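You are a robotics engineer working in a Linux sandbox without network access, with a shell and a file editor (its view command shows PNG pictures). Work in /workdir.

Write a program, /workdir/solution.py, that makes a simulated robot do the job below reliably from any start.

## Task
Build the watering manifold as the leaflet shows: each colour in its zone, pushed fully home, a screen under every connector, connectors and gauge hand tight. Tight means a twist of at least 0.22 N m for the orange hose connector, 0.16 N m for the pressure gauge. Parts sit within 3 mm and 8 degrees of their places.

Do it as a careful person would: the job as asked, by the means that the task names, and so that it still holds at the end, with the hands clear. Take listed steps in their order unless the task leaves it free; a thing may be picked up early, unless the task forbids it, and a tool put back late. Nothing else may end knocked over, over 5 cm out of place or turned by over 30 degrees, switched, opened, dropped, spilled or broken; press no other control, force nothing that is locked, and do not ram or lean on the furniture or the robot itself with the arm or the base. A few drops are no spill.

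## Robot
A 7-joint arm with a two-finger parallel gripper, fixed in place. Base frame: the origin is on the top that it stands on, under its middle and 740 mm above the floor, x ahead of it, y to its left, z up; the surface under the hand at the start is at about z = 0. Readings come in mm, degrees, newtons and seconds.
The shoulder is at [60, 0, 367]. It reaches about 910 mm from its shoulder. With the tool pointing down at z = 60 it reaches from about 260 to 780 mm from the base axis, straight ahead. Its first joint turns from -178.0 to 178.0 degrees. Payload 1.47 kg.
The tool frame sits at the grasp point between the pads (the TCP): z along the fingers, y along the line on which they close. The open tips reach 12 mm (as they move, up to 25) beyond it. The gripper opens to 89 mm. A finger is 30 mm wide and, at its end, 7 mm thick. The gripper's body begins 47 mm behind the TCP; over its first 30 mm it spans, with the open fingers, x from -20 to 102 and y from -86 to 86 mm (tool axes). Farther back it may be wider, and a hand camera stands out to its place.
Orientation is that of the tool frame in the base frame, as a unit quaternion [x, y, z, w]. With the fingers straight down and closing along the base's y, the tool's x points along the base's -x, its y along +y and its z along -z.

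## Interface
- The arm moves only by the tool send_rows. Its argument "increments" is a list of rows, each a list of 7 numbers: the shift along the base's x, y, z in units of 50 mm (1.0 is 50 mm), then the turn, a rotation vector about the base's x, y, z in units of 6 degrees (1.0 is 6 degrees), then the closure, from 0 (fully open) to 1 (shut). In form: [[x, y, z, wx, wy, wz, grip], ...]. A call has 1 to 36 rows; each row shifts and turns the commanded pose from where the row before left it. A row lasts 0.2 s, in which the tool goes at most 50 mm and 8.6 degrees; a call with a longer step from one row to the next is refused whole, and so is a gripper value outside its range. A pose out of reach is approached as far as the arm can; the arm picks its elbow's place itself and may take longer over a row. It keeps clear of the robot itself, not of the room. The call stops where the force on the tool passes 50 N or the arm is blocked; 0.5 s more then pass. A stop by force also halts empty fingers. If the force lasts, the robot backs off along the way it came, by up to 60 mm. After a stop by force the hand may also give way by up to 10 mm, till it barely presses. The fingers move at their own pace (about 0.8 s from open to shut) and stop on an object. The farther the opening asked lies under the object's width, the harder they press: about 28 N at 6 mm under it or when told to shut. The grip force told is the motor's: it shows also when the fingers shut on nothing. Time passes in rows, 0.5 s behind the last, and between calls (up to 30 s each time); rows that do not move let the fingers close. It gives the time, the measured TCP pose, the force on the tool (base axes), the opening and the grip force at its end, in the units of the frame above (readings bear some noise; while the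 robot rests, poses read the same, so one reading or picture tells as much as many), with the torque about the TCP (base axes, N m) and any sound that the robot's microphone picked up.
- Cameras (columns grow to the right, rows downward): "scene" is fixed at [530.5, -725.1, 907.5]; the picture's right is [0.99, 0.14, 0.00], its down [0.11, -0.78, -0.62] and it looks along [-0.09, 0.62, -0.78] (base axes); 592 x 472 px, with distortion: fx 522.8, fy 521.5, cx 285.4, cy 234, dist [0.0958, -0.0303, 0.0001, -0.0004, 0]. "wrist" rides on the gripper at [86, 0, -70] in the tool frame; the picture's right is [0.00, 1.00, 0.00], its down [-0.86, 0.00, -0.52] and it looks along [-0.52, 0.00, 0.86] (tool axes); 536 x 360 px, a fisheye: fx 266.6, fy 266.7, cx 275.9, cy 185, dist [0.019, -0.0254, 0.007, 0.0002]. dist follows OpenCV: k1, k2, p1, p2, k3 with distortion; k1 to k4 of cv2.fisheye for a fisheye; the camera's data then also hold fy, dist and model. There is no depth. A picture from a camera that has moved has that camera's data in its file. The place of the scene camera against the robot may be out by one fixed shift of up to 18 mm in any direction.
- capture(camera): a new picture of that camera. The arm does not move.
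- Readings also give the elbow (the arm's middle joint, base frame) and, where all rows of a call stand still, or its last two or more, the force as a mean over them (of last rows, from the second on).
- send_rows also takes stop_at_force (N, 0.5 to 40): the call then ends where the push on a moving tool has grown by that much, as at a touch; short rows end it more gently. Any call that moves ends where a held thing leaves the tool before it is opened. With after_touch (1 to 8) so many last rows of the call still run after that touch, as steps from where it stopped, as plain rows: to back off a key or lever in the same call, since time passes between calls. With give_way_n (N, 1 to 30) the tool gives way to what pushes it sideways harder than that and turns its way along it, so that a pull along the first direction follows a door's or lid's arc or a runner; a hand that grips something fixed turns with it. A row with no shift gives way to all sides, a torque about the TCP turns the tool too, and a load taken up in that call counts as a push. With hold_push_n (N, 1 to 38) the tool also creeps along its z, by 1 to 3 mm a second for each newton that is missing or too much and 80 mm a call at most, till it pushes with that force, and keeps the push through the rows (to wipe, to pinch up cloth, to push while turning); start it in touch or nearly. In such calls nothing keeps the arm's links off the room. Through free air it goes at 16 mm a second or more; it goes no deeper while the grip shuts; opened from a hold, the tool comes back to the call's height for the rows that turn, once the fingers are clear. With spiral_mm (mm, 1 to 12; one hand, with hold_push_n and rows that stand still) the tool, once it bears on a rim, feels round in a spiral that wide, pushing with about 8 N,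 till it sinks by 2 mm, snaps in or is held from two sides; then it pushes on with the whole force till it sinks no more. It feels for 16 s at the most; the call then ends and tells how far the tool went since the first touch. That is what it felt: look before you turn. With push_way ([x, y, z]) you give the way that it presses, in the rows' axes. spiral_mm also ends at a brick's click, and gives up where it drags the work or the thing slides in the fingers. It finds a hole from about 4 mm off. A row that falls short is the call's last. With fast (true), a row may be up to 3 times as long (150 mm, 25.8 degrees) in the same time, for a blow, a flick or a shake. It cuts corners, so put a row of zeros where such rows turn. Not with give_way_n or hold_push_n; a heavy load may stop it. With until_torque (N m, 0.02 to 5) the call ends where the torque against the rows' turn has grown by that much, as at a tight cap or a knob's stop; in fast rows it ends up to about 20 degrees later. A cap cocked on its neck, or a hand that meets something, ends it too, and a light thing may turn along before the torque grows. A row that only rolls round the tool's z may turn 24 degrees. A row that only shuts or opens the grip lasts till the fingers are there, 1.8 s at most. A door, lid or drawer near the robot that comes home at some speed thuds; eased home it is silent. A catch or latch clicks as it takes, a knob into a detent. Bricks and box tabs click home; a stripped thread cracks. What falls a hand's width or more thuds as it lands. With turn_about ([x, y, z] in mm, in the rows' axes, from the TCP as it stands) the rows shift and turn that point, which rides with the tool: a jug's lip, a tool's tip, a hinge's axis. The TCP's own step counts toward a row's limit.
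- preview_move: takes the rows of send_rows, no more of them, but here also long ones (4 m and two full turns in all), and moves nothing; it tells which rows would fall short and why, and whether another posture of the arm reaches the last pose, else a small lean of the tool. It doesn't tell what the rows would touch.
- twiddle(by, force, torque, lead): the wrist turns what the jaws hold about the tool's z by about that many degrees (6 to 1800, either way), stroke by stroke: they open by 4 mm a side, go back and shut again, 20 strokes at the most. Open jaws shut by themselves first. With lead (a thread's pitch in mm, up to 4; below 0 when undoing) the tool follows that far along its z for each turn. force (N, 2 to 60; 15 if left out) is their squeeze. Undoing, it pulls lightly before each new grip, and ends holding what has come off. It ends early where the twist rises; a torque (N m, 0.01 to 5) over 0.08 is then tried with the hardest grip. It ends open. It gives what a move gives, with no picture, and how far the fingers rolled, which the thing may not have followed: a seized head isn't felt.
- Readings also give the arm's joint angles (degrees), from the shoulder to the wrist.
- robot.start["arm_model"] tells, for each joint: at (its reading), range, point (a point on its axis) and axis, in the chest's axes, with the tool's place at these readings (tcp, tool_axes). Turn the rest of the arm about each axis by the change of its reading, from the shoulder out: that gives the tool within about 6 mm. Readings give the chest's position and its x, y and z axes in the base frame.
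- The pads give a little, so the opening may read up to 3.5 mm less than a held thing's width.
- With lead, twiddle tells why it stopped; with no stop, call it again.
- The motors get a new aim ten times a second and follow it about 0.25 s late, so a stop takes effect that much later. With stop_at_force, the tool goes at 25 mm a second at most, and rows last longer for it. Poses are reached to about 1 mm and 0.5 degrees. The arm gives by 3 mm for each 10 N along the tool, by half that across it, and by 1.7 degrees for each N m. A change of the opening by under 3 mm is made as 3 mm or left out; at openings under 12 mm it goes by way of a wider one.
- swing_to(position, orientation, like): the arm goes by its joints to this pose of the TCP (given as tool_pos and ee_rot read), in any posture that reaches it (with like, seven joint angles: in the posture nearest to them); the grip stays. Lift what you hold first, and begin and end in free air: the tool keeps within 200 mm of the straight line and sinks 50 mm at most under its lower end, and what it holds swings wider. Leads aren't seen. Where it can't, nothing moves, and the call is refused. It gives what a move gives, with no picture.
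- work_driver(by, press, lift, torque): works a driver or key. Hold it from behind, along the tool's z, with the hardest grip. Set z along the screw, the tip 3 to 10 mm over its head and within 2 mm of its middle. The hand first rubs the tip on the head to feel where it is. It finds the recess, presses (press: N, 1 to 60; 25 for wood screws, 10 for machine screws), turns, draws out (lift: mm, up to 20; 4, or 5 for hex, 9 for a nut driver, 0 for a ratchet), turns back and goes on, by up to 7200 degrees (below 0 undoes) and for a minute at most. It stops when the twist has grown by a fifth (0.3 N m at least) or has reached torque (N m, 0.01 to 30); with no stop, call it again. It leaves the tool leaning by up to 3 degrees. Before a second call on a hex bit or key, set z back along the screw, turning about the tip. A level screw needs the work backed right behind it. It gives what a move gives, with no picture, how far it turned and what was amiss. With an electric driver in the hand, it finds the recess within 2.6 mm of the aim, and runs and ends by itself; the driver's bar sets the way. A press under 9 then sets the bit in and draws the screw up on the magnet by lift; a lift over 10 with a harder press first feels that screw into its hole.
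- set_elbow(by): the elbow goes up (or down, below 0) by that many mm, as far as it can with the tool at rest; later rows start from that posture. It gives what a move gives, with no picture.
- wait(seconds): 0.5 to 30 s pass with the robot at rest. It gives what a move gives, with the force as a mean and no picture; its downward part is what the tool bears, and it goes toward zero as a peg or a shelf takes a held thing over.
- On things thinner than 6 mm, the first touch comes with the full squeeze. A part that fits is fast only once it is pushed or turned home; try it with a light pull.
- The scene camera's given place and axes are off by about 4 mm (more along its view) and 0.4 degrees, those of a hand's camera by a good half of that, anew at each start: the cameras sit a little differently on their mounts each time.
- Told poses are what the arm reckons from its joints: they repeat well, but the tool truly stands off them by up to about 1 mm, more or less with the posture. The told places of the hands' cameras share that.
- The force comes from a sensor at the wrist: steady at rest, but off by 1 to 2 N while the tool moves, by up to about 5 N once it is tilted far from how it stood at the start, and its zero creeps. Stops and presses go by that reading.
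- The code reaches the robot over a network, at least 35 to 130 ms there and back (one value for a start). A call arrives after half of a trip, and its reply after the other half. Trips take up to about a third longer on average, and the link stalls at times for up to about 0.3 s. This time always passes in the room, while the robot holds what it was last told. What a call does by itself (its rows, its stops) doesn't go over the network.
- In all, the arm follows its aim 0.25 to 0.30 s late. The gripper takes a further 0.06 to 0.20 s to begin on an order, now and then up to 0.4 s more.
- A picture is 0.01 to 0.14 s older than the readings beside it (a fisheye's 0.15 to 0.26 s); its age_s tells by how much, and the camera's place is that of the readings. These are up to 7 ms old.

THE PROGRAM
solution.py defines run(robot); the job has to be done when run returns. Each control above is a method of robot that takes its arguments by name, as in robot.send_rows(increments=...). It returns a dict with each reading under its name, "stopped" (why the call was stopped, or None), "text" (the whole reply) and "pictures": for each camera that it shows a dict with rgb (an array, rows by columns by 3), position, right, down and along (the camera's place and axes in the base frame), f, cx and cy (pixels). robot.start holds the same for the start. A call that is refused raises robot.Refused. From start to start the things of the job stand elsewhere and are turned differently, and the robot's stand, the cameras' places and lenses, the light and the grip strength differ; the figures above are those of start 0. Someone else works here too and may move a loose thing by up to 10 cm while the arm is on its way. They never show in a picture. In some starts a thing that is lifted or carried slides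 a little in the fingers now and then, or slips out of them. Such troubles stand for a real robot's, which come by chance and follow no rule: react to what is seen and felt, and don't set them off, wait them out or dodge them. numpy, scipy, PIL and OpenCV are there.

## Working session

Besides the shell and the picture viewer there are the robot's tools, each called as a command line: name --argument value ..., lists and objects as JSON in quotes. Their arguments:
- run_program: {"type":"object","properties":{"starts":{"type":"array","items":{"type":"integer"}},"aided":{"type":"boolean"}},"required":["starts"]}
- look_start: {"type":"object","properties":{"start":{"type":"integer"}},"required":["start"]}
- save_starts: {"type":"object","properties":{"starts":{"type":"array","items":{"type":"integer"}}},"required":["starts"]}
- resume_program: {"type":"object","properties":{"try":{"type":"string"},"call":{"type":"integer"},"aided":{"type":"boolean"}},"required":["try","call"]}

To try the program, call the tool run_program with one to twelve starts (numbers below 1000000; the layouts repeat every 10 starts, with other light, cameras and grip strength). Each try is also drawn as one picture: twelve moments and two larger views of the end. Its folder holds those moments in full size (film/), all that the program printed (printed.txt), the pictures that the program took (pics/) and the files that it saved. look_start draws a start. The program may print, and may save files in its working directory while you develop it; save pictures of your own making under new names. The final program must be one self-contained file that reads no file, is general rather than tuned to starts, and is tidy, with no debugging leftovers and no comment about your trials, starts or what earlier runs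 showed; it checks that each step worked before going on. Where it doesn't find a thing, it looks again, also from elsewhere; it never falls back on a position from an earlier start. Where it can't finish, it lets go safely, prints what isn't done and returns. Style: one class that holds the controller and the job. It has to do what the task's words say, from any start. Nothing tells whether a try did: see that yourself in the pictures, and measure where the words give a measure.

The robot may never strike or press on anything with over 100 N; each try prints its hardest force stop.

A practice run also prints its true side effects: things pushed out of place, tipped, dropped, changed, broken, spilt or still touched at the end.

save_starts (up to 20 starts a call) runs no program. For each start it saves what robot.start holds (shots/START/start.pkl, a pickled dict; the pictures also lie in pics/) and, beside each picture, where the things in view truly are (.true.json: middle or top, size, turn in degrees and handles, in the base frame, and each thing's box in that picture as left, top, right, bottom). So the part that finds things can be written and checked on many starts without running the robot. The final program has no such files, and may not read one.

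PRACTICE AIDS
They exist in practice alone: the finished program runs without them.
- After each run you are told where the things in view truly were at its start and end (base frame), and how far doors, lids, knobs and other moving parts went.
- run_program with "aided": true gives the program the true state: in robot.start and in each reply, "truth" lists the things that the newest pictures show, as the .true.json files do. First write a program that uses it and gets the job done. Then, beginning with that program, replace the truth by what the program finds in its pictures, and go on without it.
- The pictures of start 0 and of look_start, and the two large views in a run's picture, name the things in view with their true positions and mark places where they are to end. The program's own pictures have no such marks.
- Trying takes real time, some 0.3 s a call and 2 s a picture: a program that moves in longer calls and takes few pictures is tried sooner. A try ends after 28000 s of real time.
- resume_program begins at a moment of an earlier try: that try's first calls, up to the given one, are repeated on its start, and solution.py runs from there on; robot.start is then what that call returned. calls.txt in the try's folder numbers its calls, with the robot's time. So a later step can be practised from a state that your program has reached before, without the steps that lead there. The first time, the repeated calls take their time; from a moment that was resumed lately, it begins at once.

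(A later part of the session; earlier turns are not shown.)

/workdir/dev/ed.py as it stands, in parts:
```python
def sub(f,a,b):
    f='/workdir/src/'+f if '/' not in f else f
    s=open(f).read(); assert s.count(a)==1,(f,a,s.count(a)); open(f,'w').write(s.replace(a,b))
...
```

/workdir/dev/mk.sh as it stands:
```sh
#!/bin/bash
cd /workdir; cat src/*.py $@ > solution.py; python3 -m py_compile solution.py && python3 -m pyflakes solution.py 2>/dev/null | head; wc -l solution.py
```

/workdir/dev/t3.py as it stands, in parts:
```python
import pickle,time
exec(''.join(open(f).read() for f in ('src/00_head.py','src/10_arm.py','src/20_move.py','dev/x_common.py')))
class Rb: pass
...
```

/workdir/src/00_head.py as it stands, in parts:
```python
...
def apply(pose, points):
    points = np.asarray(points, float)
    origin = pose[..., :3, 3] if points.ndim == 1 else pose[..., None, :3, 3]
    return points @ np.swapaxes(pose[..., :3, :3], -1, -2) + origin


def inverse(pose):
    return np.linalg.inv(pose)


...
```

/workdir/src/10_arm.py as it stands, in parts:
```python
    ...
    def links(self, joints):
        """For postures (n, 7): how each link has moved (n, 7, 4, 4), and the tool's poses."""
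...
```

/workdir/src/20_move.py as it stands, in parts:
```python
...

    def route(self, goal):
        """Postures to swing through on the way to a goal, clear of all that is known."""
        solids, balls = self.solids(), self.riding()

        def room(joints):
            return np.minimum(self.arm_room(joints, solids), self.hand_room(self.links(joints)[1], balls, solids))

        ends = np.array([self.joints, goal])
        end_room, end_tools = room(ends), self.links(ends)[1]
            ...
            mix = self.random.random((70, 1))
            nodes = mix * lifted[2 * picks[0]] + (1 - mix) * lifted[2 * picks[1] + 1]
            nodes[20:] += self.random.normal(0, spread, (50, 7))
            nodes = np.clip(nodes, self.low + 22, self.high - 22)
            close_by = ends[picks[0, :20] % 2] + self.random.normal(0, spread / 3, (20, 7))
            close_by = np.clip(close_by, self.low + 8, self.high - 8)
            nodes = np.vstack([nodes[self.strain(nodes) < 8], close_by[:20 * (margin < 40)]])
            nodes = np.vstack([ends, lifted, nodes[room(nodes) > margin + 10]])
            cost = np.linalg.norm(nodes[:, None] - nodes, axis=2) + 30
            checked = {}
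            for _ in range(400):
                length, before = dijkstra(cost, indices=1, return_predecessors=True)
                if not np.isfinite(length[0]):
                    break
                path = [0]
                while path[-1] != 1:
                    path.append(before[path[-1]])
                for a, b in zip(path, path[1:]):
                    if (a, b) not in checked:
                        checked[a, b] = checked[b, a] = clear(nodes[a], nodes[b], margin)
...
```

```bash
cd /workdir && cat src/60_fit* src/70_job*
```

```text
    # ---------------------------------------------------------------- fitting

    def stack(self, port):
        """The parts at a port, from below."""
        return [part for part in self.fitted if part.port == port]

    def mouth(self, port):
        """The frame on top of what there is at a port, with x to the labels."""
        tops = [apply(inverse(self.manifold) @ part.pose, self.shapes[part.kind].length * Z)[2]
                for part in self.stack(port)]
        return self.manifold @ shift(self.PORTS[port], 0, max(tops, default=self.RIM)) @ turn(Z, -90)

    def bring(self, kind, port):
        """Fetches a part and leaves it in the mouth of its port; a threaded one with its thread caught."""
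        mouth, fit = self.mouth(port), self.FITS[kind.split()[-1]]
        turns = np.arange(-180, 180, 15)
        seats = mouth @ shift(z=-fit.held) @ turn(Z, turns)
        self.fetch(kind, seats)
        tool = self.carry(seats, np.abs(turns) / 150 * ("valve" in kind), 240 * (kind in self.THREADS))
        if kind != "screen" and self.has_slid():  # a screen is squeezed out of its shape
            raise Setback(f"the {kind} has slid in the fingers")
        self.retreat, over = shift(z=45) @ tool, shift(z=fit.held + 4) @ tool
        if self.line(over, step=4, stop_at_force=4):
            raise Setback(f"the {kind} met something on its way down")
        self.trim(over)
        self.heard, unloaded = "", self.force[2]

        def depth():
            return mouth[2, 3] - (self.pose @ self.in_hand)[2, 3]

        self.line(shift(z=-4) @ tool, step=1, stop_at_force=3)
        if depth() < max(fit.least + 1, fit.held - 6) or kind in self.THREADS:
            self.send(np.zeros((3, 6)), hold_push_n=fit.push, spiral_mm=4, push_way=[0, 0, -1])
            self.relieve(unloaded)
        if depth() < fit.least:
            raise Setback(f"the {kind} does not go into its place")
        if kind in self.THREADS:
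            axis = (self.pose @ self.in_hand)[:3, 3] - self.pose[:3, 3]
            self.screw(min(260, self.spare_roll()), turn_about=axis.tolist(), until_torque=0.15)
            if not self.holds_fast(unloaded):
                raise Setback(f"the thread of the {kind} has not caught")
        part = self.held
        part.port, part.home, part.tries = port, mouth @ shift(z=-fit.home), 0
        if kind == "gauge":
            part.home[:2, 3] = (self.pose @ self.in_hand)[:2, 3]
        self.let_go(self.fitted)
        return part

    def relieve(self, unloaded):
        """Rises till the tool barely presses."""
        for _ in range(4):
            if self.force[2] - unloaded > 2:
                self.send([[0, 0, 0.25 * (self.force[2] - unloaded), 0, 0, 0], [0] * 6, [0] * 6])

    def holds_fast(self, unloaded):
        """Whether the held part bears a light pull."""
        self.relieve(unloaded)
        for _ in range(8):
            self.send([[0, 0, 0.7, 0, 0, 0], [0] * 6, [0] * 6])
            if self.force[2] < unloaded - 2.5:
                return True
        return False

    def from_above(self, part, height, gap, headings, turning=0):
        """Brings the fingertips straight over a height on a fitted part, ready to turn it by so many
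        degrees (clockwise). Returns the tool's pose at that height."""
        self.open_to(gap)
        tools = part.home @ hand((0, 0, height + self.tip(gap)), headings)
        top = self.stack(part.port)[-1]
        rise = self.shapes[top.kind].length + top.home[2, 3] - part.home[2, 3] - height + 25
        turns = np.linspace(0, turning, 1 + int(abs(turning) + 19) // 20)
        ways = np.stack([shift(z=rise) @ tools] + [tools @ turn(Z, degrees) for degrees in turns], 1)
        room = self.hand_room(ways, self.riding(gap), self.solids(*self.stack(part.port))).min(1)
        way = self.go(ways, np.where(room > 2, np.maximum(0, 12 - room) / 2, np.inf))
        self.trim(way[0])
        self.retreat = way[0]
        return way[1]

    def feel(self, tool):
        """Lowers the tool to about a pose till it touches: how far above the pose that is."""
        if not self.line(shift(z=7) @ tool, step=3, stop_at_force=4):
            self.line(shift(z=-6) @ tool, step=0.8, stop_at_force=3)
        return self.pose[2, 3] - tool[2, 3]

    def press(self, part, force):
        """Presses on a fitted part with the shut fingers, step by step harder up to a force or till it snaps in.
        Tells how far it then stands above its home."""
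        tool = self.from_above(part, self.shapes[part.kind].length, 0, np.arange(0, 360, 30))
        above = self.feel(tool)
        if force and above > -3.5:
            unloaded, pushed = self.force, np.zeros(3)
            for _ in range(30):
                load = self.force - unloaded
                if load[2] > (15 if "snap" in self.heard else force):
                    break
                aside = 0.4 * (tool - self.pose)[:2, 3] + 0.12 * load[:2]  # the arm gives sideways under a load
                step = np.r_[np.clip(aside, -1, 1), -1.5 if load[2] < 10 else -0.8]
                pushed += step
                self.send([[*step, 0, 0, 0], [0] * 6, [0] * 6])
            self.send([[*-pushed / 4, 0, 0, 0]] * 4 + [[0, 0, 3, 0, 0, 0]])
            self.trim(shift(z=self.pose[2, 3] - tool[2, 3]) @ tool)
            above = self.feel(tool)
        self.back_off()
        return above

    def push_home(self, part):
        """Pushes a riser or a valve till it snaps in; feels whether a screen lies on its seat. What is not home is
        taken out again. Both ends of a riser look alike, but it snaps in one way up only."""
        snaps = part.kind != "screen"
        above = self.press(part, 41 * snaps)
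        if above < (-3.5 if snaps else -1.3):
            self.forget(part)
            raise Setback(f"the {part.kind} is not in its place")
        part.pose = shift(z=above) @ part.home @ turn(Z, heading((inverse(part.home) @ part.pose)[:, 0]))
        if "snap" in self.heard if snaps else above < 1.5:
            return
        if "riser" in part.kind and above < 4:
            self.tops[part.kind] = -Z
        plan = self.plan_grasp(part, *self.resting_places(part.kind), to_fit=False)
        if plan:
            self.grasp(part, plan)
        raise Setback(f"the {part.kind} has not gone home")

    def spare_roll(self):
        """How far the last joint can still turn the tool clockwise."""
        return self.high[6] - 15 - self.joints[6]

    def screw(self, degrees, push=5, **options):
        """Turns the tool clockwise, pushing lightly; tells how far it has turned."""
        before, rows = heading(self.pose[:, 0]), int(degrees / 8) + 1
        self.send([[0] * 6] * 2 + [[0, 0, 0, 0, 0, -degrees / rows]] * rows, hold_push_n=push, **options)
        return (before - heading(self.pose[:, 0]) + 20) % 360 - 20

    def clasp(self, part, tool, width):
        """Shuts the fingers on a fitted part."""
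        if self.line(tool, step=5, stop_at_force=5):
            raise Setback(f"the fingers met something on their way to the {part.kind}")
        self.trim(tool)
        self.open_to(0)
        if abs(self.gap - width) > 4:
            raise Setback(f"the fingers did not shut on the {part.kind} as they should")

    def screw_home(self, part):
        """Runs a threaded part down, stroke by stroke, and tightens it."""
        thread, (low, _, radius) = self.THREADS[part.kind], self.shapes[part.kind].grips[0]
        tool = self.from_above(part, low + 4.5, 2 * radius + 12, np.arange(0, 360, 15), 240)
        turned, seated = 0, False
        while True:
            self.clasp(part, shift(*tool[:3, 3]) @ hand((0, 0, 0), heading(-self.pose[:, 0])), 2 * radius)
            if seated:
                break
            turned += self.screw(min(250, self.spare_roll() - 12), until_torque=0.12) + self.screw(10)
            seated = self.twist > 0.11 or turned > 360 * thread.turns
            self.open_to(2 * radius + 12)
            rows = int((self.joints[6] + (60 if seated else 130)) / 20)
            self.send([[0, 0, 0, 0, 0, 20]] * max(rows, 0))
        part.tries += 1
        twist = self.tighten(thread.tight + 0.09, thread.aside and thread.aside + 3 * min(part.tries - 1, 2))
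        self.open_to(2 * radius + 12)
        self.back_off()
        if twist < thread.tight + 0.04:
            raise Setback(f"the {part.kind} has taken a twist of only {twist:.2f} N m")
        part.pose = part.home

    def tighten(self, wanted, aside):
        """Turns on in small steps till a twist holds, and tells the twist reached. A valve would turn along on its
        riser before that, so the hand first pushes it aside till it binds, and afterwards sets it upright again."""
        unloaded, step, steps, idle = self.force, 2 * self.pose[:3, 1], 0, self.twist
        while steps < 10 and np.hypot(*(self.force - unloaded)[:2]) < aside:
            self.send([[*step, 0, 0, 0], [0] * 6, [0] * 6])
            steps += 1
        idle, last, held = (idle + self.twist) / 2, 0.0, 0.0
        for _ in range(14):
            self.send([[0, 0, 0, 0, 0, -1.25]] * 2 + [[0] * 6] * 2)
            held, last = max(held, min(last, self.twist - idle)), self.twist - idle
            if held >= wanted or "crack" in self.heard:
                break
        self.send([[*-steps * step / 4, 0, 0, 0.5]] * 4)
        self.aim = self.pose.copy()
        return held

    def measure_handle(self, valve):
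        """By how many degrees a fitted valve's handle is turned from its place, anticlockwise. It is seen from
        straight above, beside the connector, whose middle shows how the two lean."""
        connector, level = self.stack(valve.port)[-1], 50.4
        views = [self.aim_camera(apply(valve.home, level * Z), 190, slants=(0,))]
        seen = self.refine(self.shapes[connector.kind], connector.home, views, 2 * np.eye(6)[:2])
        lean = (seen - connector.home)[:3, 3]
        marks = [(x, y, level, colour, 1) for x in (26, 28, 30, 32) for y in (-2.5, 0, 2.5)
                 for colour in ("black", "dark")]
        marks += [(x, y, level, "black", -1) for x in (28, 30, 32) for y in (-6.5, -5, 5, 6.5)]
        marks += [(21.5, y, level, self.VALVES[valve.port], 2) for y in range(-4, 5, 2)]
        turns = np.arange(-180, 180, 0.5)
        shown = self.cover(self.pattern(marks), shift(*0.6 * lean) @ valve.home @ turn(Z, turns), views)[0]
        if shown.max() < 14:
            raise Setback(f"the handle of the {valve.kind} is not to be seen")
        off = heading(np.maximum(0, shown - 0.75 * shown.max()) @ turn(Z, turns)[:, :2, 0])
        valve.pose = shift(z=valve.pose[2, 3] - valve.home[2, 3]) @ valve.home @ turn(Z, off)
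        return off

    def align(self, valve):
        """Turns a fitted valve, by its body, till the handle points to the labels."""
        _, high, radius = self.shapes[valve.kind].grips[1]
        for _ in range(4):
            off = self.measure_handle(valve)
            if abs(off) < 3.5:
                return
            tool = self.from_above(valve, high - 11, 2 * radius + 9, off + np.array([-25, 0, 25, 155, 180, 205]), off)
            self.clasp(valve, tool, 2 * radius)
            self.line(tool @ turn(Z, off + 0.5 * np.sign(off)), step=6)
            valve.pose = valve.pose @ turn(Z, -off)
            self.open_to(2 * radius + 9)
            self.retreat = shift(z=self.retreat[2, 3] - tool[2, 3]) @ self.aim
            self.back_off()
        raise Setback(f"the handle of the {valve.kind} stays turned")

    # ---------------------------------------------------------------- the job

    def steps(self):
        """The leaflet's steps in their order, as the kind of part and its port."""
        risers, valves = [c + " riser" for c in self.RISERS], [c + " valve" for c in self.VALVES]
        rounds = risers, valves, ["screen"] * 3, ["connector"] * 3
        return [("gauge", 3)] + [(kind, port) for kinds in rounds for port, kind in enumerate(kinds)]

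    def recover(self):
        """After a setback: lets go of what is fitted, draws the hand back and sets down what it holds."""
        if self.held is None and self.closure == 1 and self.gap > 4:
            self.open_to(self.gap + 10)
        self.back_off()
        if self.held is not None:
            self.set_down()

    def persist(self, action, *arguments, attempts=12):
        """Does something, and begins it again after each setback."""
        for _ in range(attempts):
            try:
                self.recover()
                return action(*arguments)
            except (Setback, self.robot.Refused) as setback:
                print(f"Setback: {setback}")
        raise Setback("it has gone wrong too often")

    def fit(self, kind, port):
        """One step of the leaflet, taken up from where it stands."""
        stack = self.stack(port)
        part = stack[-1] if stack and stack[-1].kind == kind else self.bring(kind, port)
        if kind not in self.THREADS:
            return self.push_home(part)
        if part.pose is not part.home:
            self.screw_home(part)
        if kind == "connector":
            self.align(self.stack(port)[1])
        above = self.press(part, 25 if kind == "connector" else 0)
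        if abs(above) > 3.5:
            raise Setback(f"the {kind} stands {above:.1f} mm off its height")

    def withdraw(self):
        """Takes the empty hand away from the work."""
        if self.manifold is not None:
            self.aim_camera(apply(self.manifold, (0, -80, 100)), 380)

    def leave(self):
        """Where no good place can be reached: lowers what is held till it rests on something, and lets go."""
        if self.held is not None:
            self.width, self.held, rise = self.gap, None, self.aim
            self.line(shift(z=-self.pose[2, 3]) @ self.aim, step=3, stop_at_force=3)
            self.open_to(self.width + 10)
            self.line(rise, step=10, stop_at_force=8)

    def build(self):
        """Does the whole job, and tells how it went."""
        to_do = self.steps()
        try:
            self.persist(self.survey, attempts=4)
            while to_do:
                self.persist(self.fit, *to_do[0])
                to_do.pop(0)
        except Exception as trouble:
            print(f"Giving up: {trouble}")
        try:
            self.persist(self.withdraw, attempts=4)
        except Setback:
            self.leave()
        left = ", ".join(f"{kind} at port {port + 1}" for kind, port in to_do)
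        print(f"Not done: {left}" if left else "The manifold is built.")


def run(robot):
    Builder(robot).build()
```

```bash
cd /workdir && cat dev/t41.py dev/x_log.py dev/ed.py; ls; ls runs 2>/dev/null | tail -5
```

```text
from off import *
f='/workdir/v/carries.pkl'
if not os.path.exists(f):
    C=[]
    for d in sorted(glob.glob('/workdir/runs/051_*')+glob.glob('/workdir/runs/050_*')):
        R=Rec(d+'/rec.pkl'); st={k:v for k,v in R.start.items() if k!='pictures'}; st['pictures']={'wrist':R.start['pictures']['wrist']}
        C.append((st,[(a['joints'],dict(r,pic=None,truth=None)) for a,r in zip(R.rec,R.rec[1:]) if r['held']]))
    pickle.dump(C,open(f,'wb'))
out=[]; t0=time.time()
for st,L in pickle.load(open(f,'rb')):
    R=SimpleNamespace(start=st); b=Builder(R)
    for q0,r in L:
        restore(R,r,b); b.joints=q0
        try: path=[q0]+b.route(r['joints'])
        except Setback: out.append([np.nan]*5); continue
        Q=np.vstack([a+np.linspace(0,1,int(np.abs(c-a).max()/3)+2)[:,None]*(c-a) for a,c in zip(path,path[1:])])
        P=(inverse(b.manifold)@b.links(Q)[1])[:,:3,3]
        edge=np.minimum(np.minimum(328-np.abs(P[:,0]+38),P[:,1]+433),131-P[:,1])
        out.append([len(path)-1,len(Q),P[:,2].max()-max(P[0,2],P[-1,2]),np.mean(edge<min(30,edge[0]-10)),P[:,2].mean()])
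out=np.array(out); print(len(out),'fail',np.isnan(out[:,0]).sum(),'t %.2f'%((time.time()-t0)/len(out)))
print('legs,len,over,off,meanz: mean',np.nanmean(out,0),'\n p90',np.nanpercentile(out,90,axis=0),'max',np.nanmax(out,0),'direct',np.mean(out[:,0]==1), 'off direct',np.nanmean(out[out[:,0]==1,3]))

# ---- dev logging
import pickle, time, traceback, functools
np.set_printoptions(precision=1, suppress=True, linewidth=200)
NAMES={'filter screen':'screen','orange hose connector':'connector','pressure gauge':'gauge','red shut-off valve':'red valve','blue shut-off valve':'blue valve','green shut-off valve':'green valve'}
def run(robot):
    import builtins
    b = Builder(robot); rec = []; F = open('log.txt', 'w'); depth = [0]; calls = [0]; out = builtins.print
    b.reply = robot.start; note = b.note
    def noted(r): b.reply = r; return note(r)
    b.note = noted
    def L(*a):
        out('%4d %6.1f' % (calls[0], b.reply['clock']), '  ' * depth[0], *a, file=F); F.flush()
    def P(*a):
        L('!!', *a); out(calls[0], *a)
    globals()['print'] = P
    for name in ('send_rows', 'swing_to', 'wait', 'capture', 'twiddle'):
        def wrapped(f=getattr(robot, name), name=name, **k):
            calls[0] += 1; r = f(**k)
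            if name == 'send_rows' and (len(k) > 1 or r['stopped']) or r.get('heard') or r.get('stopped'):
                L('.', name[:4], {a: v for a, v in k.items() if a not in ('increments', 'position', 'like', 'orientation', 'turn_about')}, r['tool_pos'], 'F', r['contact_force'], 'T', r['torque'], 'gap', r['finger_gap'], 'j7', r['joint angles'][6], r.get('heard') or '', str(r['stopped'] or '')[:70])
            return r
        setattr(robot, name, wrapped)
    truth = {}
    def look():
        b.note(robot.wait(seconds=0.5)); r = robot.capture(camera="wrist")
        v = b.view(r["pictures"]["wrist"], b.mount); v.tool, v.gap, v.joints = b.pose, b.gap, b.joints
        rec.append(dict(pic=r["pictures"]["wrist"], tool=b.pose, gap=b.gap, joints=b.joints, truth=r.get("truth"), call=calls[0], M=b.manifold, mount=b.mount, leaflet=b.leaflet,
                        held=b.held and (b.held.kind, b.in_hand), loose=[(p.kind, p.pose) for p in b.loose], fitted=[(p.kind, p.pose) for p in b.fitted]))
        truth['now'] = r.get('truth') or []
        return v
    b.look = look
    def against(kind, pose):
        c = apply(pose, ((7 if 'valve' in kind else 0), 0, b.shapes[kind].length / 2))
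        T = [t for t in truth.get('now', []) if NAMES.get(t['name'], t['name']) == kind]
        s = '%s M%s tilt %.0f' % (kind, apply(inverse(b.manifold), c), angle(pose[:3, 2], Z))
        if T:
            t = min(T, key=lambda t: np.linalg.norm(t['centre'] - c)); s += ' err %s truetilt %s yaw %s' % (c - t['centre'], t['tilt'], t['yaw'])
        return s
    def trace(name, after=None):
        f = getattr(b, name)
        def g(*a, **k):
            L(name, *[x if isinstance(x, (str, int, float)) else getattr(x, 'kind', '') for x in a]); depth[0] += 1
            try:
                r = f(*a, **k)
                if after: L('->', after(r, *a))
                return r
            finally: depth[0] -= 1
        setattr(b, name, g)
    def plan(r, part, *a):
        if not r: return None
        way, q, ih, w, op = r.way, r.posture, r.in_hand, r.width, r.opening; h = inverse(ih)
        return 'lean %d b%d s%d w%d+%d room %.1f q %s' % (angle(way[2, :3, 2], -Z), angle(h[:3, 2], -Z), apply(h, (0, 0, b.tip(w)))[2], w, op - w, b.hand_room(way[:3], b.riding(op), b.solids(part)).min(), q.round())
    val = lambda r, *a: round(float(r), 2)
    for name in ('fit', 'hunt', 'set_down', 'bring', 'screw_home', 'align', 'let_go', 'carry', 'shift_aside'):
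        if hasattr(b, name): trace(name)
    for name in ('press', 'feel', 'holds_fast'): trace(name, val)
    def rel():
        if not robot.start.get('truth'): return ''
        T = [t for t in robot.capture(camera='wrist').get('truth') or [] if np.linalg.norm(np.array(t['centre'][:2]) - b.pose[:2, 3]) < 25 and t['centre'][2] > 60]
        d = {t['name'].split()[-1][0]: t['yaw'] for t in T}
        return (d['v'] - d['c']) % 360 if 'v' in d and 'c' in d else None
    tighten = b.tighten
    def tight(*a):
        r0 = rel(); c0 = calls[0]; r = tighten(*a); L('tighten', a, '-> %.2f' % r, 'calls', calls[0] - c0, 'rel', r0, rel()); return r
    b.tighten = tight
    send = b.send
    def logged(rows, **k):
        r = send(rows, **k)
        if not k and len(rows) in (3, 4) and np.any(rows[0]) and not np.any(rows[-1]): L(':', np.array(rows[0]), b.reply['tool_pos'], 'F', b.force, 'Tz', b.twist)
        return r
    b.send = logged
    trace('measure_handle', lambda r, v: '%.1f true %s' % (r, [round(wrap(t['yaw'] - heading(b.manifold[:, 0]))) for t in truth['now'] if NAMES.get(t['name']) == v.kind]))
    trace('survey', lambda r: '%s %s\n' % (b.between(np.eye(4), b.manifold), b.between(np.eye(4), b.mount)) + ' '.join('%s:%.2f' % (p.kind, p.score) for p in b.loose))
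    trace('examine', lambda r, *a: against(r.kind, r.pose))
    trace('plan_grasp', plan)
    trace('grasp', lambda r, *a: 'gap %.1f' % b.gap)
    trace('has_slid', lambda r: '%s %s' % (r, against(b.held.kind, b.pose @ b.in_hand)))
    t0 = time.process_time()
    try: b.build()
    except Exception: L(traceback.format_exc()); out(traceback.format_exc()[-600:])
    finally:
        pickle.dump(dict(start=robot.start, rec=rec), open('rec.pkl', 'wb'))
        out('calls', calls[0], 'clock', b.reply['clock'], 'cpu %.0f' % (time.process_time() - t0))
def sub(f,a,b):
    f='/workdir/src/'+f if '/' not in f else f
    s=open(f).read(); assert s.count(a)==1,(f,a,s.count(a)); open(f,'w').write(s.replace(a,b))
def swap(f,start,end,new):
    f='/workdir/src/'+f
    s=open(f).read(); a=s.index(start); b=s.index(end,a) if end else len(s); open(f,'w').write(s[:a]+new+s[b:])
__pycache__
dev
pics
runs
shots
solution.py
src
start0
v
051_start124
051_start137
051_start149
051_start158
052_start124
```

```bash
cd /workdir/dev && export OMP_NUM_THREADS=1 OPENBLAS_NUM_THREADS=1 && cp ../src/20_move.py /tmp/20_move.bak && time python3 t41.py && python3 - <<'E'
from ed import *
sub('20_move.py','''            cost = np.linalg.norm(nodes[:, None] - nodes, axis=2) + 30
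''','''            cost = np.linalg.norm(nodes[:, None] - nodes, axis=2) + 30
            if self.held is not None:
                cost *= 1 + self.fall((nodes[:, None] + nodes).reshape(-1, 7) / 2).reshape(cost.shape)
''')
sub('20_move.py','''    def route(self, goal):''','''    def fall(self, joints):
        """How badly a held part would fall in each posture: the higher the worse, and worst off the free table."""
        x, y, z = apply(inverse(self.manifold), self.links(joints)[1][:, :3, 3]).T
        return (z / 170) ** 4 + 4 * ((np.abs(x + 38) > 290) | (np.abs(y + 150) > 250))

    def route(self, goal):''')
E
./mk.sh && time python3 t41.py
```

```text
138 fail 0 t 0.35
legs,len,over,off,meanz: mean [  2.09  50.47  90.02   0.03 193.71] 
 p90 [  3.    80.3  187.91   0.01 242.02] max [  3.   102.   354.26   0.61 282.37] direct 0.021739130434782608 off direct 0.0
1631 solution.py
138 fail 0 t 0.61
legs,len,over,off,meanz: mean [  2.72  53.98  46.14   0.02 164.63] 
 p90 [  4.    84.6   86.88   0.04 194.36] max [  6.   114.   316.35   0.46 261.18] direct 0.021739130434782608 off direct 0.0
real	0m48.562s
user	0m48.399s
sys	0m0.148s

real	1m23.922s
user	1m23.763s
sys	0m0.140s
```

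```bash
cd /workdir && tail -c 200 src/10_arm.py | cat -A | tail -4; python3 - <<'E'
s=open('/workdir/src/10_arm.py').read().rstrip('\n')+'\n\n'
open('/workdir/src/10_arm.py','w').write(s)
E
head -c 100 src/20_move.py | cat -A | head -3; dev/mk.sh dev/x_log.py; grep -n -B3 -- "-- moving" solution.py; df -h /workdir | tail -1
```

```text
            room = np.minimum(room, (apart - radii[:, None] - self.ball_radius[near]).min((1, 2)) + 10)$
        return room$
$
$
    # ---------------------------------------------------------------- moving$
$
    def note(self, re1714 solution.py
263-            room = np.minimum(room, (apart - radii[:, None] - self.ball_radius[near]).min((1, 2)) + 10)
264-        return room
265-
266:    # ---------------------------------------------------------------- moving
/dev/vda        252G  4.0G   78G   5% /
```

run_program --starts '[200,211,222,233,244,255,266,277,288,299]'

```text
start 200: the program ran to its end; ended at 3307 s after 2150 calls; force stops 1, the hardest at 50 N; side effects: none; picture: runs/053_start200/film.png
truly, at the start (base frame, mm): filter screen middle [271.0, -112.0, 9.0], turned -98.0 degrees; filter screen middle [426.0, 260.0, 9.0], turned -134.0 degrees; filter screen middle [524.0, -161.0, 8.0], turned -78.0 degrees; white riser middle [481.0, 110.0, 13.0], turned 27.0 degrees; red shut-off valve middle [469.0, -308.0, 16.0], turned 68.0 degrees; orange hose connector middle [349.0, 134.0, 20.0], turned 77.0 degrees; grey riser middle [439.0, -69.0, 13.0], turned 34.0 degrees; blue shut-off valve middle [698.0, -292.0, 16.0], turned 153.0 degrees; orange hose connector middle [491.0, 249.0, 20.0], turned 44.0 degrees; purple riser middle [648.0, -52.0, 13.0], turned 22.0 degrees; green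 shut-off valve middle [725.0, -144.0, 19.0], turned -105.0 degrees; orange hose connector middle [874.0, -121.0, 20.0], turned 150.0 degrees; pressure gauge middle [617.0, -225.0, 22.0], turned -131.0 degrees; plywood screen holder middle [465.0, -158.0, 13.0], turned -45.0 degrees; yellow stem plug middle [205.0, 71.0, 7.0], turned 135.0 degrees
truly, at the end (base frame, mm): filter screen middle [577.0, -100.0, 184.0], turned 39.0 degrees; white riser middle [465.0, 12.0, 84.0], turned -79.0 degrees; red shut-off valve middle [460.0, 7.0, 129.0], turned -45.0 degrees; orange hose connector middle [464.0, 12.0, 172.0], turned 11.0 degrees; grey riser middle [521.0, -45.0, 91.0], turned -124.0 degrees; blue shut-off valve middle [517.0, -49.0, 143.0], turned -45.0 degrees; orange hose connector middle [522.0, -44.0, 186.0], turned -76.0 degrees; purple riser middle [578.0, -101.0, 98.0], turned -125.0 degrees; green shut-off valve middle [571.0, -100.0, 157.0], turned -101.0 degrees; orange hose connector middle [345.0, -355.0, 15.0], turned 133.0 degrees; pressure gauge middle [634.0, -158.0, 83.0], turned -87.0 degrees; plywood screen holder middle [464.0, -158.0, 13.0], turned -45.0 degrees; manifold leaflet middle [713.0, 90.0, 133.0], turned -44.0 degrees
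218 Setback: the white riser has not gone home
412 Setback: the purple riser has not gone home
1077 Setback: there is no way to take the connector
1083 Setback: there is no way to take the connector
1128 Setback: the fingers met something on their way to the connector
1252 Setback: the connector does not come to lie so that it can be fitted
1363 Setback: the connector does not come to lie so that it can be fitted
1469 Setback: the connector does not come to lie so that it can be fitted
1585 Setback: the connector does not come to lie so that it can be fitted
1695 Setback: the connector does not come to lie so that it can be fitted
1808 Setback: the connector does not come to lie so that it can be fitted
1915 Setback: the connector does not come to lie so that it can be fitted
2036 Setback: the connector does not come to lie so that it can be fitted
2147 Setback: the connector does not come to lie so that it can be fitted
2147 Giving up: it has gone wrong too often
2150 Not done: connector at port 3
calls 2150 clock 3307.1 cpu 244

start 211: the program ran to its end; ended at 2022 s after 1206 calls; force stops 0; side effects: none; picture: runs/053_start211/film.png
truly, at the start (base frame, mm): filter screen middle [387.0, 176.0, 9.0], turned -10.0 degrees; filter screen middle [298.0, 70.0, 9.0], turned 89.0 degrees; filter screen middle [448.0, 141.0, 9.0], turned 110.0 degrees; white riser middle [556.0, 33.0, 13.0], turned 35.0 degrees; red shut-off valve middle [648.0, -52.0, 16.0], turned 133.0 degrees; orange hose connector middle [296.0, -174.0, 20.0], turned -7.0 degrees; grey riser middle [395.0, 86.0, 13.0], turned 110.0 degrees; blue shut-off valve middle [726.0, -116.0, 16.0], turned -19.0 degrees; orange hose connector middle [226.0, -105.0,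 20.0], turned -82.0 degrees; purple riser middle [340.0, -14.0, 13.0], turned 14.0 degrees; green shut-off valve middle [707.0, -273.0, 16.0], turned -47.0 degrees; orange hose connector middle [388.0, -226.0, 20.0], turned 88.0 degrees; pressure gauge middle [489.0, -349.0, 22.0], turned 63.0 degrees; yellow stem plug middle [356.0, 222.0, 7.0], turned 135.0 degrees; yellow tube middle [281.0, 146.0, 5.0]; white stem plug middle [353.0, 282.0, 7.0], turned 135.0 degrees
truly, at the end (base frame, mm): white riser middle [465.0, 12.0, 84.0], turned -113.0 degrees; red shut-off valve middle [460.0, 7.0, 129.0], turned -45.0 degrees; orange hose connector middle [522.0, -45.0, 186.0], turned -3.0 degrees; grey riser middle [521.0, -45.0, 91.0], turned -118.0 degrees; blue shut-off valve middle [517.0, -49.0, 143.0], turned -46.0 degrees; orange hose connector middle [578.0, -101.0, 200.0], turned 98.0 degrees; purple riser middle [578.0, -101.0, 98.0], turned -104.0 degrees; green shut-off valve middle [573.0, -106.0, 157.0], turned -44.0 degrees; orange hose connector middle [465.0, 12.0, 172.0], turned 65.0 degrees; pressure gauge middle [634.0, -158.0, 83.0], turned -167.0 degrees; plywood screen holder middle [465.0, -158.0, 13.0], turned -45.0 degrees; manifold leaflet middle [711.0, 89.0, 133.0], turned -45.0 degrees
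222 Setback: the white riser has not gone home
368 Setback: the grey riser has not gone home
1206 The manifold is built.
calls 1206 clock 2022.0 cpu 87

start 222: the program ran to its end; ended at 2000 s after 1212 calls; force stops 0; side effects: none; picture: runs/053_start222/film.png
truly, at the start (base frame, mm): filter screen middle [570.0, 243.0, 7.0], turned 10.0 degrees; filter screen middle [363.0, 126.0, 7.0], turned -149.0 degrees; filter screen middle [407.0, -24.0, 7.0], turned -169.0 degrees; white riser middle [711.0, 258.0, 11.0], turned -162.0 degrees; red shut-off valve middle [218.0, 172.0, 14.0], turned 81.0 degrees; orange hose connector middle [460.0, -5.0, 18.0], turned -70.0 degrees; grey riser middle [587.0, 323.0, 11.0], turned -55.0 degrees; blue shut-off valve middle [346.0, -20.0, 14.0], turned 1.0 degrees; orange hose connector middle [675.0, 72.0, 18.0], turned 149.0 degrees; purple riser middle [618.0, -6.0, 11.0], turned 94.0 degrees; green shut-off valve middle [294.0, 366.0, 14.0], turned 180.0 degrees; orange hose connector middle [459.0, 296.0, 18.0], turned 144.0 degrees; pressure gauge middle [317.0, 270.0, 20.0], turned 60.0 degrees; plywood screen holder middle [460.0, 183.0, 11.0], turned 180.0 degrees
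truly, at the end (base frame, mm): white riser middle [580.0, 63.0, 82.0], turned 113.0 degrees; red shut-off valve middle [580.0, 70.0, 127.0], turned 179.0 degrees; orange hose connector middle [420.0, 63.0, 198.0], turned 98.0 degrees; grey riser middle [500.0, 63.0, 89.0], turned 99.0 degrees; blue shut-off valve middle [500.0, 70.0, 141.0], turned -180.0 degrees; orange hose connector middle [580.0, 63.0, 170.0], turned -5.0 degrees; purple riser middle [420.0, 63.0, 96.0], turned 59.0 degrees; green shut-off valve middle [420.0, 70.0, 155.0], turned -179.0 degrees; orange hose connector middle [501.0, 63.0, 184.0], turned -177.0 degrees; pressure gauge middle [340.0, 63.0, 81.0], turned 152.0 degrees; plywood screen holder middle [460.0, 183.0, 11.0], turned 180.0 degrees; manifold leaflet middle [460.0, -166.0, 131.0], turned 180.0 degrees
261 Setback: the grey riser has not gone home
405 Setback: the purple riser has not gone home
1212 The manifold is built.
calls 1212 clock 1999.8 cpu 87

start 233: the program ran to its end; ended at 2239 s after 1381 calls; force stops 0; side effects: none; picture: runs/053_start233/film.png
truly, at the start (base frame, mm): filter screen middle [720.0, -163.0, 9.0], turned 123.0 degrees; filter screen middle [461.0, -271.0, 9.0], turned -120.0 degrees; filter screen middle [560.0, -176.0, 9.0], turned -140.0 degrees; white riser middle [269.0, -139.0, 13.0], turned -108.0 degrees; red shut-off valve middle [817.0, -177.0, 16.0], turned -123.0 degrees; orange hose connector middle [299.0, 62.0, 20.0], turned 124.0 degrees; grey riser middle [538.0, 37.0, 13.0], turned 34.0 degrees; blue shut-off valve middle [380.0, -205.0, 16.0], turned -104.0 degrees; orange hose connector middle [220.0, -8.0, 20.0], turned 178.0 degrees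; purple riser middle [417.0, 149.0, 13.0], turned -104.0 degrees; green shut-off valve middle [566.0, -369.0, 16.0], turned 96.0 degrees; orange hose connector middle [737.0, -245.0, 20.0], turned 126.0 degrees; pressure gauge middle [677.0, -103.0, 22.0], turned 43.0 degrees; plywood screen holder middle [465.0, -158.0, 13.0], turned -45.0 degrees
truly, at the end (base frame, mm): white riser middle [465.0, 12.0, 84.0], turned -55.0 degrees; red shut-off valve middle [460.0, 8.0, 129.0], turned -45.0 degrees; orange hose connector middle [465.0, 13.0, 172.0], turned -52.0 degrees; grey riser middle [521.0, -45.0, 91.0], turned -99.0 degrees; blue shut-off valve middle [516.0, -49.0, 143.0], turned -45.0 degrees; orange hose connector middle [521.0, -45.0, 186.0], turned 80.0 degrees; purple riser middle [578.0, -101.0, 98.0], turned -98.0 degrees; green shut-off valve middle [573.0, -106.0, 157.0], turned -45.0 degrees; orange hose connector middle [578.0, -101.0, 200.0], turned -25.0 degrees; pressure gauge middle [634.0, -158.0, 83.0], turned -113.0 degrees; plywood screen holder middle [465.0, -158.0, 13.0], turned -45.0 degrees; manifold leaflet middle [689.0, 100.0, 133.0], turned -46.0 degrees
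219 Setback: the white riser has not gone home
298 Setback: the fingers met something on their way to the grey riser
384 Setback: the grey riser has not gone home
533 Setback: the purple riser has not gone home
1156 Setback: the connector has taken a twist of only 0.26 N m
1381 The manifold is built.
calls 1381 clock 2238.7 cpu 97

start 244: the program ran to its end; ended at 2186 s after 1274 calls; force stops 0; side effects: none; picture: runs/053_start244/film.png
truly, at the start (base frame, mm): filter screen middle [40.0, -429.0, 9.0], turned 151.0 degrees; filter screen middle [322.0, -190.0, 9.0], turned -19.0 degrees; filter screen middle [320.0, -256.0, 9.0], turned -162.0 degrees; white riser middle [100.0, -345.0, 13.0], turned 85.0 degrees; red shut-off valve middle [38.0, -700.0, 16.0], turned 171.0 degrees; orange hose connector middle [374.0, -455.0, 20.0], turned 136.0 degrees; grey riser middle [374.0, -335.0, 13.0], turned -35.0 degrees; blue shut-off valve middle [45.0, -513.0, 16.0], turned 52.0 degrees; orange hose connector middle [80.0, -280.0, 20.0], turned 82.0 degrees; purple riser middle [149.0, -219.0, 13.0], turned 158.0 degrees; green shut-off valve middle [197.0, -705.0, 16.0], turned 6.0 degrees; orange hose connector middle [86.0, -607.0, 20.0], turned 38.0 degrees; pressure gauge middle [271.0, -712.0, 22.0], turned -93.0 degrees; plywood screen holder middle [167.0, -490.0, 13.0], turned -90.0 degrees; manifold leaflet middle [516.0, -490.0, 133.0], turned -90.0 degrees; yellow stem plug middle [145.0, -145.0, 7.0], turned 90.0 degrees
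truly, at the end (base frame, mm): white riser middle [287.0, -370.0, 84.0], turned -125.0 degrees; red shut-off valve middle [280.0, -370.0, 129.0], turned -89.0 degrees; orange hose connector middle [288.0, -530.0, 200.0], turned -56.0 degrees; grey riser middle [287.0, -450.0, 91.0], turned -127.0 degrees; blue shut-off valve middle [281.0, -450.0, 143.0], turned -90.0 degrees; orange hose connector middle [288.0, -450.0, 186.0], turned 46.0 degrees; purple riser middle [287.0, -530.0, 98.0], turned 174.0 degrees; green shut-off valve middle [281.0, -530.0, 157.0], turned -90.0 degrees; orange hose connector middle [287.0, -370.0, 172.0], turned -35.0 degrees; pressure gauge middle [287.0, -610.0, 83.0], turned 66.0 degrees; plywood screen holder middle [167.0, -490.0, 13.0], turned -90.0 degrees; manifold leaflet middle [516.0, -490.0, 133.0], turned -90.0 degrees
307 Setback: the grey riser has not gone home
455 Setback: the purple riser has not gone home
548 Setback: the red valve has slid in the fingers
837 Setback: the fingers met something on their way to the connector
1274 The manifold is built.
calls 1274 clock 2186.0 cpu 93

start 255: the program ran to its end; ended at 1835 s after 1088 calls; force stops 0; side effects: none; picture: runs/053_start255/film.png
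truly, at the start (base frame, mm): filter screen middle [420.0, 328.0, 7.0], turned 71.0 degrees; filter screen middle [794.0, -49.0, 7.0], turned 132.0 degrees; filter screen middle [785.0, 204.0, 7.0], turned 14.0 degrees; white riser middle [755.0, 52.0, 11.0], turned -154.0 degrees; red shut-off valve middle [506.0, -10.0, 17.0], turned 115.0 degrees; orange hose connector middle [718.0, 164.0, 18.0], turned -27.0 degrees; grey riser middle [644.0, 361.0, 11.0], turned 28.0 degrees; blue shut-off valve middle [413.0, -24.0, 14.0], turned 168.0 degrees; orange hose connector middle [687.0, 277.0, 18.0], turned 130.0 degrees; purple riser middle [523.0, 284.0, 11.0], turned -124.0 degrees; green shut-off valve middle [251.0, -21.0, 14.0], turned -60.0 degrees; orange hose connector middle [336.0, 139.0, 18.0], turned -102.0 degrees; pressure gauge middle [339.0, 332.0, 20.0], turned 106.0 degrees; plywood screen holder middle [510.0, 183.0, 11.0], turned 180.0 degrees; manifold leaflet middle [529.0, -169.0, 131.0], turned 180.0 degrees
truly, at the end (base frame, mm): white riser middle [630.0, 63.0, 82.0], turned 106.0 degrees; red shut-off valve middle [630.0, 70.0, 127.0], turned -179.0 degrees; orange hose connector middle [551.0, 63.0, 184.0], turned -107.0 degrees; grey riser middle [550.0, 63.0, 89.0], turned 91.0 degrees; blue shut-off valve middle [551.0, 70.0, 141.0], turned 179.0 degrees; orange hose connector middle [470.0, 64.0, 198.0], turned -118.0 degrees; purple riser middle [470.0, 63.0, 96.0], turned 67.0 degrees; green shut-off valve middle [470.0, 70.0, 155.0], turned 180.0 degrees; orange hose connector middle [630.0, 64.0, 170.0], turned -23.0 degrees; pressure gauge middle [390.0, 63.0, 81.0], turned -177.0 degrees; plywood screen holder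 middle [510.0, 183.0, 11.0], turned 180.0 degrees; manifold leaflet middle [529.0, -169.0, 131.0], turned 180.0 degrees
317 Setback: the purple riser has not gone home
1088 The manifold is built.
calls 1088 clock 1835.2 cpu 77

start 266: the program ran to its end; ended at 626 s after 373 calls; force stops 0; side effects: none; picture: runs/053_start266/film.png
truly, at the start (base frame, mm): filter screen middle [774.0, 96.0, 7.0], turned -157.0 degrees; filter screen middle [515.0, 378.0, 7.0], turned 61.0 degrees; filter screen middle [246.0, 334.0, 7.0], turned -55.0 degrees; white riser middle [409.0, 333.0, 11.0], turned -133.0 degrees; red shut-off valve middle [173.0, -63.0, 15.0], turned -176.0 degrees; orange hose connector middle [685.0, 149.0, 18.0], turned 75.0 degrees; grey riser middle [705.0, 225.0, 11.0], turned 91.0 degrees; blue shut-off valve middle [240.0, 156.0, 14.0], turned 16.0 degrees; orange hose connector middle [718.0, 16.0, 18.0], turned 7.0 degrees; purple riser middle [633.0, 335.0, 11.0], turned 54.0 degrees; green shut-off valve middle [252.0, 49.0, 14.0], turned -8.0 degrees; orange hose connector middle [320.0, 358.0, 18.0], turned 117.0 degrees; pressure gauge middle [403.0, 39.0, 20.0], turned 114.0 degrees; plywood screen holder middle [460.0, 233.0, 11.0], turned 180.0 degrees; manifold leaflet middle [460.0, -112.0, 131.0], turned 179.0 degrees
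truly, at the end (base frame, mm): filter screen middle [774.0, 96.0, 7.0], turned -157.0 degrees; filter screen middle [515.0, 378.0, 7.0], turned 61.0 degrees; filter screen middle [246.0, 334.0, 7.0], turned -55.0 degrees; white riser middle [580.0, 113.0, 82.0], turned 107.0 degrees; red shut-off valve middle [173.0, -63.0, 15.0], turned -176.0 degrees; orange hose connector middle [685.0, 149.0, 18.0], turned 75.0 degrees; grey riser middle [500.0, 113.0, 89.0], turned 95.0 degrees; blue shut-off valve middle [240.0, 156.0, 14.0], turned 16.0 degrees; orange hose connector middle [718.0, 16.0, 18.0], turned 7.0 degrees; purple riser middle [420.0, 113.0, 96.0], turned 88.0 degrees; green shut-off valve middle [252.0, 49.0, 14.0], turned -8.0 degrees; orange hose connector middle [320.0, 358.0, 18.0], turned 117.0 degrees; pressure gauge middle [340.0, 113.0, 81.0], turned 163.0 degrees; plywood screen holder middle [460.0, 233.0, 11.0], turned 180.0 degrees; manifold leaflet middle [460.0, -112.0, 131.0], turned 179.0 degrees
304 Setback: there is no way to take the red valve
312 Setback: there is no way to take the red valve
322 Setback: there is no way to take the red valve
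331 Setback: there is no way to take the red valve
345 Setback: the arm was blocked; the commanded pose is now the measured one
350 Setback: the arm cannot get there
353 Setback: the arm cannot get there
356 Setback: the arm cannot get there
359 Setback: the arm cannot get there
362 Setback: the arm cannot get there
365 Setback: the arm cannot get there
368 Setback: the arm cannot get there
368 Giving up: it has gone wrong too often
373 Not done: red valve at port 1, blue valve at port 2, green valve at port 3, screen at port 1, screen at port 2, screen at port 3, connector at port 1, connector at port 2, connector at port 3
calls 373 clock 625.9 cpu 67

start 277: the program ran to its end; ended at 1952 s after 1173 calls; force stops 0; side effects: none; picture: runs/053_start277/film.png
truly, at the start (base frame, mm): filter screen middle [572.0, 171.0, 7.0], turned 152.0 degrees; filter screen middle [379.0, 220.0, 15.0], turned 58.0 degrees; filter screen middle [675.0, 303.0, 7.0], turned -123.0 degrees; white riser middle [630.0, 409.0, 11.0], turned 156.0 degrees; red shut-off valve middle [442.0, 37.0, 17.0], turned 88.0 degrees; orange hose connector middle [674.0, 51.0, 18.0], turned -53.0 degrees; grey riser middle [614.0, 225.0, 11.0], turned 100.0 degrees; blue shut-off valve middle [209.0, 183.0, 14.0], turned -108.0 degrees; orange hose connector middle [520.0, 309.0, 18.0], turned -6.0 degrees; purple riser middle [373.0, 349.0, 11.0], turned 43.0 degrees; green shut-off valve middle [294.0, 18.0, 14.0], turned -131.0 degrees; orange hose connector middle [203.0, 103.0, 18.0], turned -90.0 degrees; pressure gauge middle [309.0, 196.0, 20.0], turned -62.0 degrees; plywood screen holder middle [410.0, 233.0, 11.0], turned 180.0 degrees
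truly, at the end (base frame, mm): white riser middle [530.0, 113.0, 82.0], turned 106.0 degrees; red shut-off valve middle [530.0, 120.0, 127.0], turned 178.0 degrees; orange hose connector middle [529.0, 113.0, 170.0], turned -150.0 degrees; grey riser middle [450.0, 113.0, 89.0], turned 76.0 degrees; blue shut-off valve middle [450.0, 120.0, 141.0], turned -180.0 degrees; orange hose connector middle [450.0, 113.0, 184.0], turned -174.0 degrees; purple riser middle [370.0, 113.0, 96.0], turned 66.0 degrees; green shut-off valve middle [370.0, 120.0, 155.0], turned 180.0 degrees; orange hose connector middle [370.0, 113.0, 198.0], turned 31.0 degrees; pressure gauge middle [290.0, 113.0, 81.0], turned 146.0 degrees; plywood screen holder middle [410.0, 233.0, 11.0], turned 180.0 degrees; manifold leaflet middle [410.0, -117.0, 131.0], turned 180.0 degrees
152 Setback: the white riser has slid in the fingers
240 Setback: the white riser has not gone home
431 Setback: the red valve slipped out of the fingers
450 Setback: the fingers met something on their way to the red valve
1173 The manifold is built.
calls 1173 clock 1951.6 cpu 90

start 288: the program ran to its end; ended at 1913 s after 1141 calls; force stops 0; side effects: none; picture: runs/053_start288/film.png
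truly, at the start (base frame, mm): filter screen middle [347.0, -229.0, 9.0], turned -79.0 degrees; filter screen middle [119.0, -170.0, 9.0], turned 38.0 degrees; filter screen middle [431.0, 146.0, 9.0], turned 177.0 degrees; white riser middle [545.0, 34.0, 13.0], turned 171.0 degrees; red shut-off valve middle [195.0, -302.0, 16.0], turned -149.0 degrees; orange hose connector middle [361.0, 142.0, 20.0], turned 144.0 degrees; grey riser middle [437.0, -143.0, 13.0], turned 113.0 degrees; blue shut-off valve middle [214.0, 12.0, 16.0], turned -39.0 degrees; orange hose connector middle [691.0, -65.0, 20.0], turned 76.0 degrees; purple riser middle [491.0, 106.0, 13.0], turned -69.0 degrees; green shut-off valve middle [252.0, -405.0, 16.0], turned -135.0 degrees; orange hose connector middle [278.0, 60.0, 20.0], turned 160.0 degrees; pressure gauge middle [403.0, 38.0, 22.0], turned 53.0 degrees; manifold leaflet middle [513.0, -287.0, 133.0], turned -135.0 degrees; plywood screen holder middle [267.0, -40.0, 13.0], turned -135.0 degrees; yellow stem plug middle [646.0, 68.0, 7.0], turned 45.0 degrees
truly, at the end (base frame, mm): white riser middle [436.0, -40.0, 84.0], turned 39.0 degrees; red shut-off valve middle [431.0, -36.0, 129.0], turned -135.0 degrees; orange hose connector middle [380.0, -97.0, 186.0], turned 44.0 degrees; grey riser middle [380.0, -97.0, 91.0], turned -120.0 degrees; blue shut-off valve middle [375.0, -92.0, 143.0], turned -135.0 degrees; orange hose connector middle [436.0, -40.0, 172.0], turned -59.0 degrees; purple riser middle [323.0, -154.0, 98.0], turned -101.0 degrees; green shut-off valve middle [318.0, -149.0, 157.0], turned -135.0 degrees; orange hose connector middle [323.0, -153.0, 200.0], turned -64.0 degrees; pressure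 gauge middle [267.0, -210.0, 83.0], turned 157.0 degrees; plywood screen holder middle [267.0, -40.0, 13.0], turned -135.0 degrees; manifold leaflet middle [513.0, -287.0, 133.0], turned -135.0 degrees
312 Setback: the purple riser has not gone home
448 Setback: the arm cannot get there
1066 Setback: the connector has taken a twist of only 0.26 N m
1141 The manifold is built.
calls 1141 clock 1913.0 cpu 89

start 299: the program ran to its end; ended at 2220 s after 1332 calls; force stops 0; side effects: none; picture: runs/053_start299/film.png
truly, at the start (base frame, mm): filter screen middle [262.0, 226.0, 7.0], turned -34.0 degrees; filter screen middle [359.0, 255.0, 7.0], turned 115.0 degrees; filter screen middle [503.0, -23.0, 7.0], turned -158.0 degrees; white riser middle [524.0, 309.0, 11.0], turned 7.0 degrees; red shut-off valve middle [189.0, -28.0, 14.0], turned -51.0 degrees; orange hose connector middle [740.0, 140.0, 18.0], turned -96.0 degrees; grey riser middle [785.0, -104.0, 11.0], turned 70.0 degrees; blue shut-off valve middle [423.0, -16.0, 18.0], turned -132.0 degrees; orange hose connector middle [719.0, 65.0, 18.0], turned 134.0 degrees; purple riser middle [587.0, 130.0, 11.0], turned 90.0 degrees; green shut-off valve middle [367.0, 367.0, 14.0], turned -17.0 degrees; orange hose connector middle [457.0, 258.0, 18.0], turned -98.0 degrees; pressure gauge middle [657.0, 224.0, 20.0], turned 68.0 degrees; manifold leaflet middle [460.0, -166.0, 131.0], turned -180.0 degrees; plywood screen holder middle [460.0, 183.0, 11.0], turned 180.0 degrees
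truly, at the end (base frame, mm): white riser middle [580.0, 63.0, 82.0], turned 108.0 degrees; red shut-off valve middle [580.0, 70.0, 127.0], turned 180.0 degrees; orange hose connector middle [500.0, 63.0, 184.0], turned 70.0 degrees; grey riser middle [500.0, 63.0, 89.0], turned 21.0 degrees; blue shut-off valve middle [500.0, 70.0, 141.0], turned 180.0 degrees; orange hose connector middle [580.0, 63.0, 170.0], turned -170.0 degrees; purple riser middle [420.0, 63.0, 96.0], turned 83.0 degrees; green shut-off valve middle [420.0, 70.0, 155.0], turned 180.0 degrees; orange hose connector middle [420.0, 63.0, 198.0], turned 75.0 degrees; pressure gauge middle [340.0, 63.0, 81.0], turned -171.0 degrees; plywood screen holder middle [460.0, 183.0, 11.0], turned 180.0 degrees; manifold leaflet middle [460.0, -166.0, 131.0], turned -180.0 degrees
219 Setback: the white riser has not gone home
375 Setback: the grey riser has not gone home
404 Setback: the grey riser has slid in the fingers
615 Setback: the fingers met something on their way to the blue valve
646 Setback: the blue valve has slid in the fingers
967 Setback: the connector has taken a twist of only 0.23 N m
1332 The manifold is built.
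calls 1332 clock 2219.5 cpu 103
```

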